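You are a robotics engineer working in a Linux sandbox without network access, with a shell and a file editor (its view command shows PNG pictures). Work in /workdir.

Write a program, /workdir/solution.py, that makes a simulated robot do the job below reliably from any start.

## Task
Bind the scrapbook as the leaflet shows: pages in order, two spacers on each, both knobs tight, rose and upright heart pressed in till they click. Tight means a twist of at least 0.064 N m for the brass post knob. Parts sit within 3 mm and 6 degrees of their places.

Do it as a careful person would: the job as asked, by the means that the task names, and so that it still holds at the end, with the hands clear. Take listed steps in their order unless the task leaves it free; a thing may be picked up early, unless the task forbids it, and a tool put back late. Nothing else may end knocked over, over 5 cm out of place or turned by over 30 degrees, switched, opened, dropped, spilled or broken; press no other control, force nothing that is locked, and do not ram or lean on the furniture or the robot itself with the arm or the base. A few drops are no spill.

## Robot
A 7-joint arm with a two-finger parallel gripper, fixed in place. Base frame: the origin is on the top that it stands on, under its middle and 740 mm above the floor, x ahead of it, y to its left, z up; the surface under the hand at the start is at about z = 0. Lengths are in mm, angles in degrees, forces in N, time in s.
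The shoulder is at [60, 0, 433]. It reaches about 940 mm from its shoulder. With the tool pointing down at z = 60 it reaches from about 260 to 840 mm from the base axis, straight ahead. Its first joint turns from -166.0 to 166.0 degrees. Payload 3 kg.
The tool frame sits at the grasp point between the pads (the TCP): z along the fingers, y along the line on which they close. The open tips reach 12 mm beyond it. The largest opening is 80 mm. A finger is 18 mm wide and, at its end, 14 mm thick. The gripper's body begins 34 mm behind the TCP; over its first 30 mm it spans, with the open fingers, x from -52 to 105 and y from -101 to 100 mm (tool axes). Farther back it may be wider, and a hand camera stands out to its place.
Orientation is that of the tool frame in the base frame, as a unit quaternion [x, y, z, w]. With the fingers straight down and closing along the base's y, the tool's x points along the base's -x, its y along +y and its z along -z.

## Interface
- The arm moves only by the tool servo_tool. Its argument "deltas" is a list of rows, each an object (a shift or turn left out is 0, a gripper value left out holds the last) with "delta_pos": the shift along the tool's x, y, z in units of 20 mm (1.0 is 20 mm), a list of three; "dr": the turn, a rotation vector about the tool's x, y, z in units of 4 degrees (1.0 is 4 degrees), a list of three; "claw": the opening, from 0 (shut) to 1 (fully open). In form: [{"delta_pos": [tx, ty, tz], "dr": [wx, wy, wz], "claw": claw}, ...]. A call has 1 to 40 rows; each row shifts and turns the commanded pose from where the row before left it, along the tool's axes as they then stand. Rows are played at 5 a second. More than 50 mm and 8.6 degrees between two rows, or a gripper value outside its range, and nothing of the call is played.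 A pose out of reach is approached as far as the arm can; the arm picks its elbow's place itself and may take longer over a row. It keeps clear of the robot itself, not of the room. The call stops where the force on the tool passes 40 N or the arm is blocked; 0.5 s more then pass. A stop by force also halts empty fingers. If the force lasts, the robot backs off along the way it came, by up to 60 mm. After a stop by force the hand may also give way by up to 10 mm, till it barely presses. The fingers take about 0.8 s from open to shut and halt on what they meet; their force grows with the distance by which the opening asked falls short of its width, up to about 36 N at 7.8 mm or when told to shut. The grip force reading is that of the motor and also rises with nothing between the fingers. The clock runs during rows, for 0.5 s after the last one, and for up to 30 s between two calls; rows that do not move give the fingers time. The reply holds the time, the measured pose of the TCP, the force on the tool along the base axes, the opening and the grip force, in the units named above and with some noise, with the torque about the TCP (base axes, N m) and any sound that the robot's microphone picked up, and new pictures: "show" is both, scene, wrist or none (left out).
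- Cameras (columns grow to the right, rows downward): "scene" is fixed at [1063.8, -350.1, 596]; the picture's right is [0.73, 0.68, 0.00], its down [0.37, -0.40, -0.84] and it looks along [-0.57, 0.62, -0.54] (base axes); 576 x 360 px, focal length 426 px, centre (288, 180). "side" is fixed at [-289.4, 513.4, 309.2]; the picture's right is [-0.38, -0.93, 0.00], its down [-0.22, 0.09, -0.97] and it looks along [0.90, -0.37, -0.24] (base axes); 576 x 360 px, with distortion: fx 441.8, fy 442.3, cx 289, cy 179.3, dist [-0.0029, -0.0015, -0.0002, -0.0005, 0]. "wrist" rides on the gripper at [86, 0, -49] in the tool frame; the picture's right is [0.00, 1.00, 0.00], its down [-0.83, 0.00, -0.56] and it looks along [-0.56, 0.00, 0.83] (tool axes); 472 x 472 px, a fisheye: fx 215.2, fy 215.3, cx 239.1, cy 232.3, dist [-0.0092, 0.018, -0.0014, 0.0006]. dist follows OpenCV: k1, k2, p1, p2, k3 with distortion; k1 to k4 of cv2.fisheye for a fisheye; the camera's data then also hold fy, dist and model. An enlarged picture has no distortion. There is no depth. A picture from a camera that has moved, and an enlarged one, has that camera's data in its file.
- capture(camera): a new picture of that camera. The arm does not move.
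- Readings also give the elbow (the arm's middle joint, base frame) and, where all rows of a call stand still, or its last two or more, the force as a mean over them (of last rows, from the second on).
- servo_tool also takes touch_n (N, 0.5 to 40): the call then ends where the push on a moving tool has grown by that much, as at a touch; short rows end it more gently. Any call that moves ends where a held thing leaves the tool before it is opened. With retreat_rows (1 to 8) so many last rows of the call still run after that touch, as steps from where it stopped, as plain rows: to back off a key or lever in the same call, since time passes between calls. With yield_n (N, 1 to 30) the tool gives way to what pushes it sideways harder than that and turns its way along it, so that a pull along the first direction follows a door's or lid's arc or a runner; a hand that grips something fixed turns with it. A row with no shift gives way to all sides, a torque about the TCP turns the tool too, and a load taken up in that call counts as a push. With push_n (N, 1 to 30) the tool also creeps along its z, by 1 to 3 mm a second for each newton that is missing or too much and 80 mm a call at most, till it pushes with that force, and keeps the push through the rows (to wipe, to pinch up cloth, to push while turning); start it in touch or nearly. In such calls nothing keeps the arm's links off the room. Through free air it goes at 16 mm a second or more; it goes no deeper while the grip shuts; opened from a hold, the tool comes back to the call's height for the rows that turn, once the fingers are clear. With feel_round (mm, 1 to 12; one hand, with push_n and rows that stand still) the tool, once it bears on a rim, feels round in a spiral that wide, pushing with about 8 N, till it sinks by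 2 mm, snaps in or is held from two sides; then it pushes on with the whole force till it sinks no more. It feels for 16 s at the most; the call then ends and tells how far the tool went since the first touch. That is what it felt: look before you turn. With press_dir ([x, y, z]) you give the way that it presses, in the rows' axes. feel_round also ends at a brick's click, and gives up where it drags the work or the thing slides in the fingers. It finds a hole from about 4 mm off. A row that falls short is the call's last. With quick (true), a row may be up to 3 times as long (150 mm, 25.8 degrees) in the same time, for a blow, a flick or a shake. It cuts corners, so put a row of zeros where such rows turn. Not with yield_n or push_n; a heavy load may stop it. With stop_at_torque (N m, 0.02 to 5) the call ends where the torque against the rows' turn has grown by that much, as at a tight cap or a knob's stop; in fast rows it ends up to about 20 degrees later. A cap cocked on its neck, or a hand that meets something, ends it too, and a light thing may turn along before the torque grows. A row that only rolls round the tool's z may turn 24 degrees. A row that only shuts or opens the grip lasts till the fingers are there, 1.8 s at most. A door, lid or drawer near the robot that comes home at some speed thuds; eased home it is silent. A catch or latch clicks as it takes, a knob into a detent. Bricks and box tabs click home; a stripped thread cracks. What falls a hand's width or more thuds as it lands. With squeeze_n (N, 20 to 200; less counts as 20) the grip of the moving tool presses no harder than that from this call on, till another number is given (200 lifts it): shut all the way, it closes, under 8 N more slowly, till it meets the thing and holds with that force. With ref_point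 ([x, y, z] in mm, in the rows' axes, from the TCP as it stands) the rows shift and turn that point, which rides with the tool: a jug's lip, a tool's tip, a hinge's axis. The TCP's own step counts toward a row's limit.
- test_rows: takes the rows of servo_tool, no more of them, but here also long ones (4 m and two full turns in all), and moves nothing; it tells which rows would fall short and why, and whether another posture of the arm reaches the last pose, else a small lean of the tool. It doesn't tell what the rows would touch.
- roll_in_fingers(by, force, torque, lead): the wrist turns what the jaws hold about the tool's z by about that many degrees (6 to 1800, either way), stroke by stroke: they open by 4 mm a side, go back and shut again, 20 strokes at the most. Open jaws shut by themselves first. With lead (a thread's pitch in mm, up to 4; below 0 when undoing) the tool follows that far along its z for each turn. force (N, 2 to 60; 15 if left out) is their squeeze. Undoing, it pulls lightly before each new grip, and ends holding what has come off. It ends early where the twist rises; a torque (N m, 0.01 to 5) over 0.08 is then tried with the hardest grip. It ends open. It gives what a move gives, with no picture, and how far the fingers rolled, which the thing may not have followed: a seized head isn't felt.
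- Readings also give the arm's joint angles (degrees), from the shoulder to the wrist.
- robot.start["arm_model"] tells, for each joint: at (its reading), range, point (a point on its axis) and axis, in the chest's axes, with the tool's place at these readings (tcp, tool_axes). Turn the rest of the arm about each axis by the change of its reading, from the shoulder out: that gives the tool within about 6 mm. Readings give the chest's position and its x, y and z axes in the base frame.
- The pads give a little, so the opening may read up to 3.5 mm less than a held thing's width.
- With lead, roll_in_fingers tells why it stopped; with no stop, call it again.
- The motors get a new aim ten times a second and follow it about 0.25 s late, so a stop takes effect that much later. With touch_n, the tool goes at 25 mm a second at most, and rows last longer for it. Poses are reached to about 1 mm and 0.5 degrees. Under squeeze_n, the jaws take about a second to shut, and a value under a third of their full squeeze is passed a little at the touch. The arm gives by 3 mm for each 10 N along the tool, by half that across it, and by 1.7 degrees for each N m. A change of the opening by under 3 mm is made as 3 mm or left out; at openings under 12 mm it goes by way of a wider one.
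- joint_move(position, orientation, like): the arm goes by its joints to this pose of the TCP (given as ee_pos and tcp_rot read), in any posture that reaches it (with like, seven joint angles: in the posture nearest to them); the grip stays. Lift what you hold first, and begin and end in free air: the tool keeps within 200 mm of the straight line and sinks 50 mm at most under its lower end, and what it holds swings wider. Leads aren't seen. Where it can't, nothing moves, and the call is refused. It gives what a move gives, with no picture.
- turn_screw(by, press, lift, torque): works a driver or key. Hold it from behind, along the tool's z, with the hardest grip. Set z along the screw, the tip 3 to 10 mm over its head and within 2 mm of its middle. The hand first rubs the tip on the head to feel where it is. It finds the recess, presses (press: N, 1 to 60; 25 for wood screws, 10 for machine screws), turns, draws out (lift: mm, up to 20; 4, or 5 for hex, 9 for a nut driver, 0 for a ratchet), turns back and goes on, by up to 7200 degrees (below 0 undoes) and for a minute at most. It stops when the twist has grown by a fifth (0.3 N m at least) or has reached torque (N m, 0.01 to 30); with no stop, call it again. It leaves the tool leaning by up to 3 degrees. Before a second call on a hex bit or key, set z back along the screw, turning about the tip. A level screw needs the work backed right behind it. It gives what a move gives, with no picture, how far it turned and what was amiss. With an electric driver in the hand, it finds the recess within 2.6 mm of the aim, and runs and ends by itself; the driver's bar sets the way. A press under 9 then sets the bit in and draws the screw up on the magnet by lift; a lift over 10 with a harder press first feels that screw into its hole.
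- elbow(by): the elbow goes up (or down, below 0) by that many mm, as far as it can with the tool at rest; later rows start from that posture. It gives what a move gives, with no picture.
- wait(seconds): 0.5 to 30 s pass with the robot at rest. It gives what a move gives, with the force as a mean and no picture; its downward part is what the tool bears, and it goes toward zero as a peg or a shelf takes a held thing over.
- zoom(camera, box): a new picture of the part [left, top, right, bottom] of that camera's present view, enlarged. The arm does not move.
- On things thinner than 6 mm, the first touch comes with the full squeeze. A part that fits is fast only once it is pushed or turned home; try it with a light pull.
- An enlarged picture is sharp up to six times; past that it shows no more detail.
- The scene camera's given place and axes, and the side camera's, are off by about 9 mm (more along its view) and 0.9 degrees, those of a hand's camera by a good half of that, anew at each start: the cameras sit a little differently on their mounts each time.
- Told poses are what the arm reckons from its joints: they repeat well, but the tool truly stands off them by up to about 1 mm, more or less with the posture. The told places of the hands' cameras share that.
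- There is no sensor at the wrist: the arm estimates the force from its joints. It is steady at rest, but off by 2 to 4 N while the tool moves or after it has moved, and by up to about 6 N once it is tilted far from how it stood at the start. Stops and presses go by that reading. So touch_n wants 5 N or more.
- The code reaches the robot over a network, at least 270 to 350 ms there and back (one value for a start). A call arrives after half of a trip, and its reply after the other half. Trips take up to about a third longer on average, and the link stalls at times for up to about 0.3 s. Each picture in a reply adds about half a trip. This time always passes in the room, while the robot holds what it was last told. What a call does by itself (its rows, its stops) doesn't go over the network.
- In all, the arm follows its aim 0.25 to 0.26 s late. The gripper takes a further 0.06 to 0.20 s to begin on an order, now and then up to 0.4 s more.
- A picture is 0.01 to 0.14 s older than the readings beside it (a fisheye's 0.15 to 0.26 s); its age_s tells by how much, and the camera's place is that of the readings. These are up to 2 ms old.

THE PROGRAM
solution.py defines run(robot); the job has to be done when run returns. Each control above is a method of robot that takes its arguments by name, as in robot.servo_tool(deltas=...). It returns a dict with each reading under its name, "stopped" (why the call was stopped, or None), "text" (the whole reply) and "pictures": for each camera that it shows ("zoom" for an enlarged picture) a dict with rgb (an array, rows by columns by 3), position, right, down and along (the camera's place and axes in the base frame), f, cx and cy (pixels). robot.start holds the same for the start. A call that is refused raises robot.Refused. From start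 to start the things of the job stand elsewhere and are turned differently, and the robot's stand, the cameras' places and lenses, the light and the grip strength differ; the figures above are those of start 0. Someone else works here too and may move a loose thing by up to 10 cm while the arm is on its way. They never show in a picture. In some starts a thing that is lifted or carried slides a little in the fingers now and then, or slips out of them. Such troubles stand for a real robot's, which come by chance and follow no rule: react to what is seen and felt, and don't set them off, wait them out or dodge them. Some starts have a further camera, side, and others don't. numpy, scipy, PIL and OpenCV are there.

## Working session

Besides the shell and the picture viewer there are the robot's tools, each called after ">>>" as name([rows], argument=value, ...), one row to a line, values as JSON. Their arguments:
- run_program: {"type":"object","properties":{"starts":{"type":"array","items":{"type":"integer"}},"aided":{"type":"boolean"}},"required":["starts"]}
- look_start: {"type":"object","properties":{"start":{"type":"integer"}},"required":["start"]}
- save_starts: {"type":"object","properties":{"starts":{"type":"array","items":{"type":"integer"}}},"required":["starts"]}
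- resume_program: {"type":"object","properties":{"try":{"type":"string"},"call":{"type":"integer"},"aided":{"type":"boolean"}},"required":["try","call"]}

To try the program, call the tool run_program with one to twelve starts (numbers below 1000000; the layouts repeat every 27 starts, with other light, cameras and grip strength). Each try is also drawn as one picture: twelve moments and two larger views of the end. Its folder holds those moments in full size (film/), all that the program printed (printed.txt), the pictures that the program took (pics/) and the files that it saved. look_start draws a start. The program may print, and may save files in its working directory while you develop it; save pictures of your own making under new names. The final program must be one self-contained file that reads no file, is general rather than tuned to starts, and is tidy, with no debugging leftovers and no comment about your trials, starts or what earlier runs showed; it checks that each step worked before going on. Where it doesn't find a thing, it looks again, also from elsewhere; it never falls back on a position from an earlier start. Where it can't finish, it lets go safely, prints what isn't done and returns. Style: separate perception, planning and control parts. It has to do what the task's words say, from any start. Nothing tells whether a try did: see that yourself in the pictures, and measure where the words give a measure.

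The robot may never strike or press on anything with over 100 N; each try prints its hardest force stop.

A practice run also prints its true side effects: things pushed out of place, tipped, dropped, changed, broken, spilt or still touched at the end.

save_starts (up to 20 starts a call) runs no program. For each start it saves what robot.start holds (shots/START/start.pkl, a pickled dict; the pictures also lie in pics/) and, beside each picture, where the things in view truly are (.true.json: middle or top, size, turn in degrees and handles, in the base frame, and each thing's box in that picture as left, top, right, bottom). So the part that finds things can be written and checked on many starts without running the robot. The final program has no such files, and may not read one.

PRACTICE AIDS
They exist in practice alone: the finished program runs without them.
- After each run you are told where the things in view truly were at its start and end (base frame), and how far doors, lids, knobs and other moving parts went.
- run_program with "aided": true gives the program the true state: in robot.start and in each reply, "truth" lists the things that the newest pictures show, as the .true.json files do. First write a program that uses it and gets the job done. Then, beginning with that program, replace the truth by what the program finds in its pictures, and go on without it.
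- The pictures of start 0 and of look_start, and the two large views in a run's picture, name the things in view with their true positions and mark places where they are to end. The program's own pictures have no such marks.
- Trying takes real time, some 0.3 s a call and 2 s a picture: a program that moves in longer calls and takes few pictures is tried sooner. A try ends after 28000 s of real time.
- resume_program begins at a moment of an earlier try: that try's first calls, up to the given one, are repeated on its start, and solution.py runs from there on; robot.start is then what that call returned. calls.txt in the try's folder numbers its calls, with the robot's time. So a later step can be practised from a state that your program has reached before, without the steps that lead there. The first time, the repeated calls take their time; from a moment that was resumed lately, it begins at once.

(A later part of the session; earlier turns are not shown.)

```bash
cd /workdir && ls -la . src dev runs && wc -l src/* && cat src/a_head.py src/b_kit.py
```

```text
.:
total 44
drwxr-xr-x  9 agent agent 4096 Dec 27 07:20 .
drwxr-xr-x 22 root  root  4096 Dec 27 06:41 ..
drwxr-xr-x  2 agent agent 4096 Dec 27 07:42 dev
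drwxr-xr-x  2 agent agent 4096 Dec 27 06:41 pics
drwxr-xr-x 24 agent agent 4096 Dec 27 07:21 runs
drwxr-xr-x 22 agent agent 4096 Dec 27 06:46 shots
-rw-r--r--  1 agent agent 7150 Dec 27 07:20 solution.py
drwxr-xr-x  2 agent agent 4096 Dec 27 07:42 src
drwxr-xr-x  3 agent agent 4096 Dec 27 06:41 start0
drwxr-xr-x  2 agent agent 4096 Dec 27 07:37 tmp

dev:
total 100
drwxr-xr-x 2 agent agent 4096 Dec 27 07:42 .
drwxr-xr-x 9 agent agent 4096 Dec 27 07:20 ..
-rw-r--r-- 1 agent agent 2298 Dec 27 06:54 ba.py
-rw-r--r-- 1 agent agent 4132 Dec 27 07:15 base.py
-rw-r--r-- 1 agent agent  880 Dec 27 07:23 data.py
-rw-r--r-- 1 agent agent 1013 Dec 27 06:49 e1.py
-rw-r--r-- 1 agent agent 1502 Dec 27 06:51 e2.py
-rw-r--r-- 1 agent agent 2181 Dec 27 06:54 e3.py
-rw-r--r-- 1 agent agent  904 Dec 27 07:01 e4.py
-rw-r--r-- 1 agent agent 1485 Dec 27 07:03 e5.py
-rw-r--r-- 1 agent agent 1449 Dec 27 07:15 e6.py
-rw-r--r-- 1 agent agent 2317 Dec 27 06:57 geo.py
-rw-r--r-- 1 agent agent 3476 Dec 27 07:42 lib.py
-rw-r--r-- 1 agent agent 1282 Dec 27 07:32 m1.py
-rw-r--r-- 1 agent agent 2246 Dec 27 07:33 m2.py
-rw-r--r-- 1 agent agent  918 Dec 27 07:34 m3.py
-rw-r--r-- 1 agent agent 1184 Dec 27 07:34 m4.py
-rw-r--r-- 1 agent agent 1312 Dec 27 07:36 m5.py
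-rw-r--r-- 1 agent agent 1069 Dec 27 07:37 m6.py
-rw-r--r-- 1 agent agent  791 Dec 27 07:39 m7.py
-rw-r--r-- 1 agent agent 1423 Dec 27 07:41 m8.py
-rw-r--r-- 1 agent agent 1144 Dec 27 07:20 rec.py
-rw-r--r-- 1 agent agent 1486 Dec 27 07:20 s1.py
-rw-r--r-- 1 agent agent 2098 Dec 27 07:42 t1.py

runs:
total 96
drwxr-xr-x 24 agent agent 4096 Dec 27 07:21 .
drwxr-xr-x  9 agent agent 4096 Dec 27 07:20 ..
drwxr-xr-x  3 agent agent 4096 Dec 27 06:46 002_start1
drwxr-xr-x  4 agent agent 4096 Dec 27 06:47 003_start4
drwxr-xr-x  4 agent agent 4096 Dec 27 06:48 004_start4
drwxr-xr-x  4 agent agent 4096 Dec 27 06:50 005_start4
drwxr-xr-x  4 agent agent 4096 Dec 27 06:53 006_start4
drwxr-xr-x  4 agent agent 4096 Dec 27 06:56 007_start4
drwxr-xr-x  4 agent agent 4096 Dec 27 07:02 008_start4
drwxr-xr-x  4 agent agent 4096 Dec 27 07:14 009_start4
drwxr-xr-x  4 agent agent 4096 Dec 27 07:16 010_start1
drwxr-xr-x  4 agent agent 4096 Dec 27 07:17 010_start10
drwxr-xr-x  4 agent agent 4096 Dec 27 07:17 010_start11
drwxr-xr-x  4 agent agent 4096 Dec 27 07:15 010_start13
drwxr-xr-x  4 agent agent 4096 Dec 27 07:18 010_start19
drwxr-xr-x  4 agent agent 4096 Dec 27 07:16 010_start7
drwxr-xr-x  4 agent agent 4096 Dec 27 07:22 011_start0
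drwxr-xr-x  4 agent agent 4096 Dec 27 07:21 011_start13
drwxr-xr-x  4 agent agent 4096 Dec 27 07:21 011_start2
drwxr-xr-x  4 agent agent 4096 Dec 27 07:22 011_start3
drwxr-xr-x  4 agent agent 4096 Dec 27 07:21 011_start5
drwxr-xr-x  4 agent agent 4096 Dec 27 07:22 011_start6
drwxr-xr-x  4 agent agent 4096 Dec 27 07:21 011_start7
drwxr-xr-x  4 agent agent 4096 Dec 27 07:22 011_start9

src:
total 52
drwxr-xr-x 2 agent agent  4096 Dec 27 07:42 .
drwxr-xr-x 9 agent agent  4096 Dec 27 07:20 ..
-rw-r--r-- 1 agent agent  4520 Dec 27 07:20 a_head.py
-rw-r--r-- 1 agent agent 10036 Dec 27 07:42 b_kit.py
-rw-r--r-- 1 agent agent  5852 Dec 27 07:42 c_view.py
-rw-r--r-- 1 agent agent  5228 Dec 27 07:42 d_fit.py
-rw-r--r-- 1 agent agent  6886 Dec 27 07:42 e_find.py
  143 src/a_head.py
  201 src/b_kit.py
  138 src/c_view.py
  114 src/d_fit.py
  140 src/e_find.py
  736 total
"""Binds the scrapbook: four pages with two spacers each, front cover, two knobs, rose and heart.

Lengths are in mm, angles in degrees, forces in N. A pose is a 4 x 4 matrix in the base frame.
The file has five parts: geometry and the kit's measures, perception, planning, control, the job.
"""
import itertools

import cv2
import numpy as np
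from scipy import ndimage
from scipy.optimize import least_squares
from scipy.spatial.transform import Rotation

cv2.setNumThreads(1)


class Trouble(Exception):
    """A step did not work out; the caller may look again and try anew."""


# ======================================================================================
# Geometry
# ======================================================================================

X, Y, UP = np.eye(3)


def unit(v):
    v = np.asarray(v, float)
    return v / (np.linalg.norm(v, axis=-1, keepdims=True) + 1e-12)


def wrap(degrees):
    return (degrees + 180.0) % 360.0 - 180.0


def bearing(v):
    return float(np.degrees(np.arctan2(v[1], v[0])))


def angle(a, b):
    return float(np.degrees(np.arccos(np.clip(unit(a) @ unit(b), -1, 1))))


def spin(axis, degrees):
    return cv2.Rodrigues(np.asarray(axis, float) * np.radians(degrees))[0]


def turn_between(a, b):
    """The shortest rotation that takes direction a to direction b."""
    axis = np.cross(a, b)
    if np.linalg.norm(axis) < 1e-9:
        axis = np.cross(a, X if abs(a[0]) < 0.9 else Y)
    return spin(unit(axis), angle(a, b))


def pose(axes=np.eye(3), at=(0, 0, 0)):
    matrix = np.eye(4)
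    matrix[:3, :3], matrix[:3, 3] = axes, at
    return matrix


def level_pose(at, yaw):
    return pose(spin(UP, yaw), at)


def apply(matrix, points):
    return np.asarray(points, float) @ matrix[:3, :3].T + matrix[:3, 3]


def shifted(matrix, by):
    return pose(matrix[:3, :3], matrix[:3, 3] + by)


def raised(matrix, by):
    return shifted(matrix, by * UP)


def backed(hand, by):
    """The hand drawn back along its own fingers."""
    return shifted(hand, -by * hand[:3, 2])


def tilt(matrix):
    return angle(matrix[:3, 2], UP)


def yaw(matrix):
    return bearing(matrix[:3, 0])


def apart(a, b):
    """Distance and angle between two poses."""
    turn = np.linalg.norm(Rotation.from_matrix(a[:3, :3].T @ b[:3, :3]).as_rotvec(degrees=True))
    return float(np.linalg.norm(a[:3, 3] - b[:3, 3])), float(turn)


def hand_axes(heading, pitch=0.0):
    """Fingers down, camera side towards the heading; a pitch above 0 lifts the camera side."""
    return spin(UP, heading) @ np.diag([1.0, -1.0, -1.0]) @ spin(Y, pitch)


def heading_change(a, b):
    """The part of the rotation from pose a to pose b that is a turn about the vertical."""
    quaternion = Rotation.from_matrix(b[:3, :3] @ a[:3, :3].T).as_quat()
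    return wrap(2 * np.degrees(np.arctan2(quaternion[2], quaternion[3])))


def line(a, b, step, turn_step, turn=None):
    """Poses from a (left out) to b on a straight line; turn says which way round the hand goes."""
    turn = heading_change(a, b) if turn is None else turn
    lean = Rotation.from_matrix(spin(UP, -turn) @ b[:3, :3] @ a[:3, :3].T).as_rotvec(degrees=True)
    shift = b[:3, 3] - a[:3, 3]
    count = int(np.ceil(max(np.linalg.norm(shift) / step,
                            np.hypot(turn, np.linalg.norm(lean)) / turn_step, 1)))
    return [pose(spin(UP, turn * t) @ spin(lean, t) @ a[:3, :3], a[:3, 3] + t * shift)
            for t in np.arange(1, count + 1) / count]


def ring(radius, z, count=24, at=(0.0, 0.0)):
    turn = np.arange(count) * 2 * np.pi / count
    return np.c_[at[0] + radius * np.cos(turn), at[1] + radius * np.sin(turn), np.full(count, z)]


def rectangle(x0, x1, y0, y1, z):
    return np.array([[x0, y0, z], [x1, y0, z], [x1, y1, z], [x0, y1, z]], float)


def lattice(x0, x1, y0, y1, z, step):
    xs, ys = (np.linspace(a, b, int(abs(b - a) / step) + 2) for a, b in ((x0, x1), (y0, y1)))
    return np.array([[x, y, z] for x in xs for y in ys])


def along(corners, step, closed=True):
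    """Evenly spread points on a polygon, and the polygon's direction at each."""
    corners = np.vstack([corners, corners[:1]]) if closed else np.asarray(corners, float)
    sides = np.diff(corners, axis=0)
    ends = np.cumsum(np.linalg.norm(sides, axis=1))
    count = max(2, int(ends[-1] / step))
    spots = (np.arange(count) + 0.5) * ends[-1] / count
    side = np.searchsorted(ends, spots)
    way = unit(sides[side])
    return corners[side + 1] - way * (ends[side] - spots)[:, None], way


# ======================================================================================
# Measures of the hand and of the kit
# ======================================================================================

def box(x0, x1, y0, y1, z0, z1):
    return np.array([x0, y0, z0], float), np.array([x1, y1, z1], float)


CAMERA_ON_HAND = pose(spin(UP, 90) @ spin(X, -34.2), (86, 0, -49))
FIELD_COSINE = np.cos(np.radians(63))
SCREENING_BOXES = [box(-24, 26, -103, 103, -62, -32)]


def finger_boxes(narrow, wide, margin):
    """The room that both fingers take up between two openings, in the tool's axes."""
    boxes = []
    for half, thick, back, front in ((9, 14, -9, 12), (10, 27, -34, -7)):
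        x, outer = half + margin, wide / 2 + thick + margin
        boxes += [box(-x, x, narrow / 2, outer, back, front + margin),
                  box(-x, x, -outer, -narrow / 2, back, front + margin)]
    return boxes


# How the tones (light, yellow, red) drop from the inside of an edge to its outside.
ANY, LIGHTER, GOLDEN = np.zeros(3), np.array([1.0, 0, 0]), np.array([0, 1.8, 0.7])


def edges(corners, step, cue=ANY, closed=True, foot=False):
    """Rows of point, direction, surface normal and cue along a counter-clockwise polygon.

    The polygon lies on a top face, or at the foot of a wall.
    """
    points, ways = along(corners, step, closed)
    normals = np.cross(ways, UP) if foot else np.tile(UP, (len(points), 1))
    return np.c_[points, ways, normals, np.tile(cue, (len(points), 1))]


def turned(rows, matrix):
    """Edge rows moved by a pose."""
    axes = matrix[:3, :3].T
    return np.c_[apply(matrix, rows[:, :3]), rows[:, 3:6] @ axes, rows[:, 6:9] @ axes, rows[:, 9:]]


class Shape:
    """What a thing looks like: edges on its faces, and the outlines of convex bodies.

    A stretch of outline longer than the gap only bridges a hollow, and is no edge.
    """

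    def __init__(self, marks=(), bodies=(), cue=ANY, step=1.2, gap=np.inf):
        self.marks = np.vstack([np.zeros((0, 12)), *marks])
        self.bodies, self.cue, self.step, self.gap = bodies, cue, step, gap

    def edges_seen_from(self, eye):
        facing = np.sum(unit(eye - self.marks[:, :3]) * self.marks[:, 6:9], axis=1) > 0.2
        rows = [self.marks[facing]]
        for body in self.bodies:
            local = (body - eye) @ turn_between(UP, unit(eye - body.mean(0)))
            flat = (local[:, :2] / local[:, 2:] * local[:, 2].mean()).astype(np.float32)
            first = cv2.convexHull(flat, clockwise=False, returnPoints=False)[:, 0]
            second = np.roll(first, -1)
            spans = np.linalg.norm(flat[second] - flat[first], axis=1)
            spots = np.arange(self.step / 2, spans.sum(), self.step)
            side = np.minimum(np.searchsorted(spans.cumsum(), spots), len(spans) - 1)
            ways = body[second[side]] - body[first[side]]
            points = body[second[side]] - ways * ((spans.cumsum()[side] - spots) / spans[side])[:, None]
            outline = np.c_[points, unit(ways), 0 * ways, np.tile(self.cue, (len(ways), 1))]
            rows.append(outline[spans[side] < self.gap])
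        return np.vstack(rows)


def lathe(*profile, at=(0.0, 0.0)):
    """Points of a round body, from pairs of radius and height."""
    return np.vstack([ring(radius, z, at=at) for radius, z in profile])


FLIPPED = pose(spin(Y, 180))

# The book's frame lies on the mat midway between the posts; x runs to the tabs, y to the leaflet.
# A sheet's frame lies likewise on its underside, midway between its holes.
MAT_TOP, POST_TOP, POST_Y = 11.0, 66.0, 28.0
PAGE_THICK, COVER_THICK, BLOCK_THICK, SPACER_THICK = 2.4, 4.0, 8.0, 8.0
BLOCK = (37, 83, -33, 33)
CARD = (42.35, 77.65, -27.6, 27.6)
PAGE = (-11.9, 107.9, -44.8, 44.8)
COVER = (-14.9, 110.9, -47.9, 47.9)
JIG = (-23.7, 119.7, -56.7, 56.7)
SPINE_X = 16.0
SOCKETS = {'heart': (60.0, 21.1), 'rose': (60.0, -12.0)}


def block_edges(thick):
    top = thick + BLOCK_THICK
    return [edges(rectangle(*CARD, top), 4, LIGHTER), edges(rectangle(*BLOCK, top), 4),
            edges(rectangle(*BLOCK, thick), 4, foot=True)]


def sheet_edges(outline, thick):
    holes = [edges(ring(3.35, thick, at=(0, y)), 2, -LIGHTER) for y in (-POST_Y, POST_Y)]
    return [*block_edges(thick), *holes, edges(rectangle(*outline, thick), 4),
            edges(rectangle(*outline, 0), 6, foot=True)]


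def spine_edge(z):
    return edges([[SPINE_X, -44, z], [SPINE_X, 44, z]], 3, closed=False)


POSTS = [lathe((2.85, 13), (2.85, POST_TOP - 1), (2, POST_TOP), at=(0, y)) for y in (-POST_Y, POST_Y)]
BOOK_SHAPE = Shape([*block_edges(COVER_THICK), spine_edge(COVER_THICK), edges(rectangle(*JIG, 6.2), 4),
                    edges(rectangle(-15.9, 111.9, -48.9, 48.9, 6), 4, -LIGHTER)], POSTS, GOLDEN, 2.5)
PAGE_SHAPE = Shape([*sheet_edges(PAGE, PAGE_THICK), spine_edge(PAGE_THICK)])
COVER_SHAPE = Shape(sheet_edges(COVER, COVER_THICK) + [
    edges(ring(radius, COVER_THICK + BLOCK_THICK, at=at), 2, cue)
    for at in SOCKETS.values() for radius, cue in ((2.2, -LIGHTER), (3.6, GOLDEN))])

# Spacer and knob have their frame in their middle; heart and rose have it where the pin begins.
SPACER_BODY = lathe((7.5, -4), (8, -3.5), (8, 3.5), (7.5, 4))
SPACER_FACE = np.vstack([edges(ring(7.55, 4), 1.5), edges(ring(4.3, 4), 1.5),
                         edges(ring(3.5, 3.3), 1.5)])
SPACER_SHAPE = Shape([SPACER_FACE, turned(SPACER_FACE, FLIPPED)], [SPACER_BODY])
KNOB_BODY = lathe((10.8, -8), (10.8, 2.5), (10.05, 5.9), (5, 7.3))
KNOB_SHAPE = Shape([edges(ring(10.05, 5.9), 2), edges(ring(10.8, 2.5), 2, foot=True),
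                    turned(np.vstack([edges(ring(10.8, 8), 2), edges(ring(3, 8), 1.5)]), FLIPPED)],
                   [KNOB_BODY], GOLDEN)
HEART_HALF = np.array([[0, -10.3], [2, -9.1], [4, -7.8], [6, -6.2], [8, -4.3], [10, -1.7], [11.3, 0.7],
                       [11.9, 2.4], [12.1, 4], [11.7, 6.3], [10.5, 8.3], [8.7, 9.7], [6.2, 10.3],
                       [4, 9.9], [2, 8.6], [0, 6.3]])
HEART_RIM = np.c_[np.vstack([HEART_HALF, HEART_HALF[-2:0:-1] * [-1, 1]]), np.zeros(30)]
HEART_BODY = np.vstack([HEART_RIM, HEART_RIM + 8 * UP])
HEART_SHAPE = Shape([edges(HEART_RIM + 8 * UP, 1.5), turned(edges(HEART_RIM, 1.5), FLIPPED)],
                    [HEART_BODY], GOLDEN, gap=9)
PIN = lathe((1.2, -8), (2.15, -7), (2.15, 0))
STAND_BODY = lathe((8, 0), (6, 13))
STAND_SHAPE = Shape([edges(ring(6, 13), 1.5), edges(ring(2.5, 12.5), 1.2, -LIGHTER)], [STAND_BODY])
STANDS = [pose(at=(176, y, 0)) for y in (80, 145)]
ROSE_BODY = lathe((6, 0), (17.5, 6), (17, 11), (7, 15))
MAT = (-291.5, 387.5, -84.5, 185.5)

# The leaflet's frame lies on the table, in the middle of the line where its face would meet it.
LEAFLET_LEAN = pose(spin(X, 60))
LEAFLET_FACE = apply(LEAFLET_LEAN, rectangle(-210, 210, 4, 301, 0))
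LEAFLET_SHAPE = Shape([turned(edges([[-210, 150, 0], [-210, 4, 0], [210, 4, 0], [210, 150, 0]], 6,
                                    closed=False), LEAFLET_LEAN)])
ROBOT_STAND = rectangle(-250, 150, -131, 220, 101)

# Colours, to draw what a thing looks like from above.
BROWN, TEAL, WOOD, TAN = (150, 125, 108), (150, 172, 160), (235, 190, 150), (215, 182, 145)
BEIGE, CREAM, WHITE, PRINT = (240, 222, 195), (235, 220, 195), (250, 244, 230), (220, 120, 135)
CARD_PATCHES = [(rectangle(*CARD, 0), WHITE), (ring(8, 0, at=(60, 1)), PRINT)]
BOOK_PATCHES = [(rectangle(-120, 220, -130, 190, 0), TEAL), (rectangle(-120, 220, *MAT[2:], 0), BROWN),
                (rectangle(*JIG, 0), WOOD), (rectangle(*COVER, 0), TAN),
                (rectangle(COVER[0], SPINE_X, *COVER[2:], 0), BEIGE), *CARD_PATCHES]


class Kind:
    """A kind of part: how it looks, how much room it takes and how it may lie."""

    def __init__(self, name, shape, solids, middle, cue=None, patches=None, leans=(), thick=0.0):
        self.name, self.shape, self.solids = name, shape, solids
        self.middle = np.array(middle, float)  # the point to hold it by
        self.cue = cue  # which tone gives a small part away
        self.patches = patches  # how a sheet looks from above
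        self.leans = leans  # how a small part may rest, as pairs of tilt and direction
        self.thick = thick  # of a sheet
        self.points = np.vstack(solids)
        self.radius = np.linalg.norm(self.points - self.middle, axis=1).max()


def slab(outline, bottom, top):
    return np.vstack([rectangle(*outline, bottom), rectangle(*outline, top)])


def sheet(name, shape, outlines, thick, patches):
    solids = [slab(outline, 0, thick) for outline in outlines]
    return Kind(name, shape, [slab(BLOCK, thick, thick + BLOCK_THICK), *solids],
                (60, 0, thick + BLOCK_THICK / 2), patches=patches, thick=thick)


def page(colour_name, colour, tab_y):
    tab = (PAGE[1], 120, tab_y - 10, tab_y + 10)
    return sheet(colour_name + ' page', PAGE_SHAPE, [PAGE, tab], PAGE_THICK,
                 [(rectangle(*PAGE, 0), colour), (rectangle(*tab, 0), colour),
                  (rectangle(PAGE[0], SPINE_X, *PAGE[2:], 0), BEIGE), *CARD_PATCHES])


PAGES = [page('pink', (235, 140, 160), -33), page('green', (160, 205, 170), -11),
         page('yellow', (250, 218, 120), 11), page('blue', (125, 160, 215), 33)]
FRONT_COVER = sheet('front cover', COVER_SHAPE, [COVER], COVER_THICK,
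                    [(rectangle(-24, 120, -57, 57, 0), BROWN), (rectangle(*COVER, 0), CREAM),
                     (rectangle(*BLOCK, 0), WHITE)])
SPACER = Kind('spacer', SPACER_SHAPE, [SPACER_BODY], (0, 0, 0), 'light',
              leans=[(0, 0), (30, 0), (58, 0), (90, 0)])
KNOB = Kind('knob', KNOB_SHAPE, [KNOB_BODY], (0, 0, -2), 'yellow',
            leans=[(0, 0), (35, 0), (90, 0), (135, 0), (180, 0)])
HEART = Kind('heart', HEART_SHAPE, [HEART_BODY, PIN], (0, 0, 4), 'yellow',
             leans=[(41, 90), (0, 0), (180, 0), (44, -40), (44, 220), (38, 20), (38, 160),
                    (90, 90), (90, -40), (90, 220)])
ROSE = Kind('rose', Shape([], [ROSE_BODY]), [ROSE_BODY, PIN], (0, 0, 7), 'red',
            leans=[(0, 0), (30, 0), (30, 120), (30, 240), (150, 0)])
```

```bash
cd /workdir && cat src/c_view.py src/d_fit.py
```

```text
# ======================================================================================
# Perception
# ======================================================================================

def camera_pose(picture):
    u, _, v = np.linalg.svd(np.array([picture['right'], picture['down'], picture['along']]).T)
    return pose(u @ v, picture['position'])


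def hand_pose(reply):
    return pose(Rotation.from_quat(reply['tcp_rot']).as_matrix(), reply['ee_pos'])


def tones(rgb):
    """Light, yellow and red as logarithms, so that exposure and colour cast only shift them."""
    red, green, blue = np.moveaxis(np.log(np.asarray(rgb, np.float32) + 14), -1, 0)
    return np.stack([(red + green + blue) / 3, green - blue, red - green], -1)


class Mount:
    """How the wrist camera sits on the hand, with the measured error of the told place."""

    def __init__(self, lens):
        self.lens, self.error = lens, np.eye(4)

    def camera(self, hand):
        return hand @ CAMERA_ON_HAND @ self.error


def to_pixels(lens, camera, points):
    """Where base frame points fall in a picture; points behind the camera fall far outside."""
    local = (np.asarray(points, float) - camera[:3, 3]) @ camera[:3, :3]
    radius = np.hypot(local[..., 0], local[..., 1]) + 1e-9
    if lens.get('model') == 'fisheye':
        off_axis = np.arctan2(radius, local[..., 2])
        spread = off_axis * np.polyval([*lens['dist'][::-1], 1], off_axis ** 2)
    else:
        spread = radius / np.maximum(local[..., 2], 1e-3)
    focal = [lens['f'], lens.get('fy', lens['f'])]
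    return local[..., :2] * (spread / radius)[..., None] * focal + [lens['cx'], lens['cy']]


def hidden_by_hand(hand, width, eye, points):
    """Which points have a finger or the gripper's body between them and the eye."""
    inverse = np.linalg.inv(hand)
    eye = apply(inverse, eye)
    way = apply(inverse, points) - eye + 1e-9
    hidden = np.zeros(way.shape[:-1], bool)
    for low, high in finger_boxes(width + 2, width + 2, 1.5) + SCREENING_BOXES:
        near, far = (low - eye) / way, (high - eye) / way
        enter, leave = np.minimum(near, far).max(-1), np.maximum(near, far).min(-1)
        hidden |= (enter < leave) & (enter < 1) & (leave > 0)
    return hidden


class View:
    """One picture of the wrist camera, plain or enlarged."""

    def __init__(self, picture, mount, width):
        self.lens, self.mount, self.width = picture, mount, width
        self.hand = camera_pose(picture) @ np.linalg.inv(CAMERA_ON_HAND)
        self.blurred = {0: tones(picture['rgb'])}

    @property
    def camera(self):
        return self.mount.camera(self.hand)

    @property
    def eye(self):
        return self.camera[:3, 3]

    def pixels(self, points):
        return to_pixels(self.lens, self.camera, points)

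    def pixel_size(self, point):
        return np.linalg.norm(point - self.eye) / self.lens['f']

    def rays(self, pixels):
        """Base frame directions through pixels of an enlarged picture."""
        flat = (np.asarray(pixels, float) - [self.lens['cx'], self.lens['cy']]) / self.lens['f']
        return unit(np.concatenate([flat, np.ones_like(flat[..., :1])], -1)) @ self.camera[:3, :3].T

    def sees(self, points):
        size = self.lens['rgb'].shape[1::-1]
        pixels = self.pixels(points)
        inside = ((pixels > 2) & (pixels < np.subtract(size, 2))).all(-1)
        inside &= unit(points - self.eye) @ self.camera[:3, 2] > FIELD_COSINE
        return inside & ~hidden_by_hand(self.hand, self.width, self.eye, points)

    def tones_at(self, points, blur=0):
        """The tones at a two-dimensional array of points."""
        if blur not in self.blurred:
            self.blurred[blur] = cv2.GaussianBlur(self.blurred[0], (0, 0), blur)
        pixels = (self.pixels(points) - 0.5).astype(np.float32)
        return cv2.remap(self.blurred[blur], pixels[..., 0], pixels[..., 1], cv2.INTER_LINEAR,
                         borderMode=cv2.BORDER_REPLICATE)


class Plan:
    """What the views show of a level plane, drawn from above; rows run along the frame's y."""

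    def __init__(self, views, frame, x_range, y_range, step):
        self.frame, self.corner, self.step = frame, np.array([x_range[0], y_range[0]]), step
        xs, ys = np.meshgrid(np.arange(*x_range, step), np.arange(*y_range, step))
        self.points = apply(frame, np.dstack([xs, ys, np.zeros_like(xs)]))
        self.tones = np.zeros(self.points.shape, np.float32)
        weights = np.zeros(xs.shape, np.float32)
        for view in views:
            steep = unit(view.eye - self.points)[..., 2]
            weight = (view.sees(self.points) * np.maximum(steep, 0.05) ** 30).astype(np.float32)
            self.tones += view.tones_at(self.points) * weight[..., None]
            weights += weight
        self.seen = weights > 0
        self.tones[self.seen] /= weights[self.seen][:, None]
        if self.seen.any():
            self.tones[~self.seen] = np.median(self.tones[self.seen], axis=0)

    def cells(self, points):
        return (apply(np.linalg.inv(self.frame), points)[..., :2] - self.corner) / self.step

    def point(self, column, row):
        return apply(self.frame, [*(self.corner + self.step * np.array([column, row])), 0])

    def shadow(self, solids, eye, grow):
        """The cells that convex solids hide from the eye."""
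        hidden = np.zeros(self.seen.shape, np.uint8)
        for solid in solids:
            drop = np.maximum(eye[2] - solid[:, 2:], 5)
            cast = eye + (solid - eye) * (eye[2] - self.frame[2, 3]) / drop
            cv2.fillConvexPoly(hidden, cv2.convexHull(np.int32(np.round(self.cells(cast)))), 1)
        return cv2.dilate(hidden, disc(grow / self.step)) > 0


def disc(radius):
    size = 2 * int(round(radius)) + 1
    return cv2.getStructuringElement(cv2.MORPH_ELLIPSE, (size, size))


def find_edges(shape, place, view, reach):
    """Searches the picture across each of the shape's edges, up to reach mm to either side.

    Gives the edge points, the direction searched, how far off the edge was found, and how
    distinct it is (0 to 1).
    """
    rows = turned(shape.edges_seen_from(apply(np.linalg.inv(place), view.eye)), place)
    rows = rows[view.sees(rows[:, :3])]
    if not len(rows):
        return np.zeros((0, 8))
    points, cues = rows[:, :3], rows[:, 9:]
    across = unit(np.cross(rows[:, 3:6], view.eye - points))
    pixel = view.pixel_size(place[:3, 3])
    spacing = max(0.6 * pixel, reach / 9)
    count = max(3, int(round(reach / spacing)))
    offsets = np.arange(-count - 3, count + 4) * spacing
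    blur = 0.75 * 2 ** max(0, int(round(np.log2(spacing / pixel))))
    profile = view.tones_at(points[:, None] + offsets[:, None] * across[:, None], blur)
    drop = profile[:, :-4] - profile[:, 4:]
    strength = np.where(cues.any(1)[:, None], np.maximum(np.sum(drop * cues[:, None], -1), 0),
                        np.linalg.norm(drop * [1.0, 1.5, 1.5], axis=-1))
    before, here, after = strength[:, :-2], strength[:, 1:-1], strength[:, 2:]
    offsets = offsets[3:-3]
    distinct = here ** 2 / (here ** 2 + FAINT_EDGE ** 2) * ((here >= before) & (here > after))
    best = np.argmax(distinct * here ** 0.3 * np.exp(-(offsets / offsets[-1]) ** 2), axis=1)
    before, here, after, distinct = (a[np.arange(len(best)), best]
                                     for a in (before, here, after, distinct))
    between = np.clip((after - before) / (2 * (2 * here - before - after) + 1e-9), -0.5, 0.5)
    return np.c_[points, across, offsets[best] + between * spacing, distinct]


FAINT_EDGE = 0.07
find_petal_tips = find_edges


def moved(place, twist):
    """A pose after a small shift (mm) and a turn (rad) about its own origin."""
    return pose(cv2.Rodrigues(twist[3:])[0] @ place[:3, :3], place[:3, 3] + twist[:3])


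def twist_between(a, b):
    return np.r_[b[:3, 3] - a[:3, 3], cv2.Rodrigues(b[:3, :3] @ a[:3, :3].T)[0][:, 0]]


def slopes(found, about):
    """How the edge offsets change with a twist about a point."""
    return np.c_[found[:, 3:6], np.cross(found[:, :3] - about, found[:, 3:6])]


def solve(slope, offsets, weights, scale, stiffness, pull):
    """Robust least squares, with springs that pull the unknowns towards given values."""
    step = np.zeros(slope.shape[1])
    for _ in range(4):
        weight = weights / (1 + ((offsets - slope @ step) / scale) ** 2) / (0.3 + scale) ** 2
        step = np.linalg.solve(slope.T @ (slope * weight[:, None]) + stiffness,
                               slope.T @ (weight * offsets) + stiffness @ pull)
    return step


def springs(shift, turn, axes=np.eye(3)):
    """Stiffness for a pose known to within so many mm and degrees along the given axes."""
    stiffness = np.zeros((6, 6))
    stiffness[:3, :3] = axes @ np.diag(np.ones(3) / np.square(shift)) @ axes.T
    stiffness[3:, 3:] = axes @ np.diag(np.ones(3) / np.radians(turn) ** 2) @ axes.T
    return stiffness


LOOSE = springs(6, 20)


def evidence(shape, place, view, reach):
    return (find_petal_tips if shape is ROSE.shape else find_edges)(shape, place, view, reach)


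def agreement(shape, place, views, slack=0.4):
    """The share of the shape's edges that the pictures bear out."""
    hits, count = 0.0, 0
    for view in views:
        near = max(slack, 1.3 * view.pixel_size(place[:3, 3]))
        found = evidence(shape, place, view, 2 * near)
        hits, count = hits + np.sum(found[:, 7] * np.exp(-(found[:, 6] / near) ** 2)), count + len(found)
    return float(hits / max(count, 20))


def fit(shape, place, views, reaches, stiffness=LOOSE, anchor=None):
    """Moves a pose till the shape lies on what the views show; springs tie it to the anchor."""
    for reach in reaches if views else ():
        found = np.vstack([evidence(shape, place, view, reach) for view in views])
        pull = np.zeros(6) if anchor is None else twist_between(place, anchor)
        place = moved(place, solve(slopes(found, place[:3, 3]), found[:, 6], found[:, 7],
                                   reach / 3, stiffness, pull))
    return place


def calibrate(mount, shape, place, views, reaches):
    """Finds the camera's error on its mount together with the pose of a thing that lies level."""
    level = level_pose(place[:3, 3], yaw(place))
    stiffness = np.zeros((12, 12))
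    stiffness[:6, :6], stiffness[6:, 6:] = springs((30, 30, 0.1), (0.03, 0.03, 10)), springs(8, 1)
    for reach in reaches:
        rows, slope = [], []
        for view in views:
            found = find_edges(shape, place, view, reach)
            by_camera = -slopes(found, view.eye) @ np.kron(np.eye(2), view.camera[:3, :3])
            rows.append(found)
            slope.append(np.c_[slopes(found, place[:3, 3]), by_camera])
        found = np.vstack(rows)
        pull = np.r_[twist_between(place, level), twist_between(mount.error, np.eye(4))]
        step = solve(np.vstack(slope), found[:, 6], found[:, 7], reach / 3, stiffness, pull)
        place = moved(place, step[:6])
        mount.error = mount.error @ moved(np.eye(4), step[6:])
    return place
```

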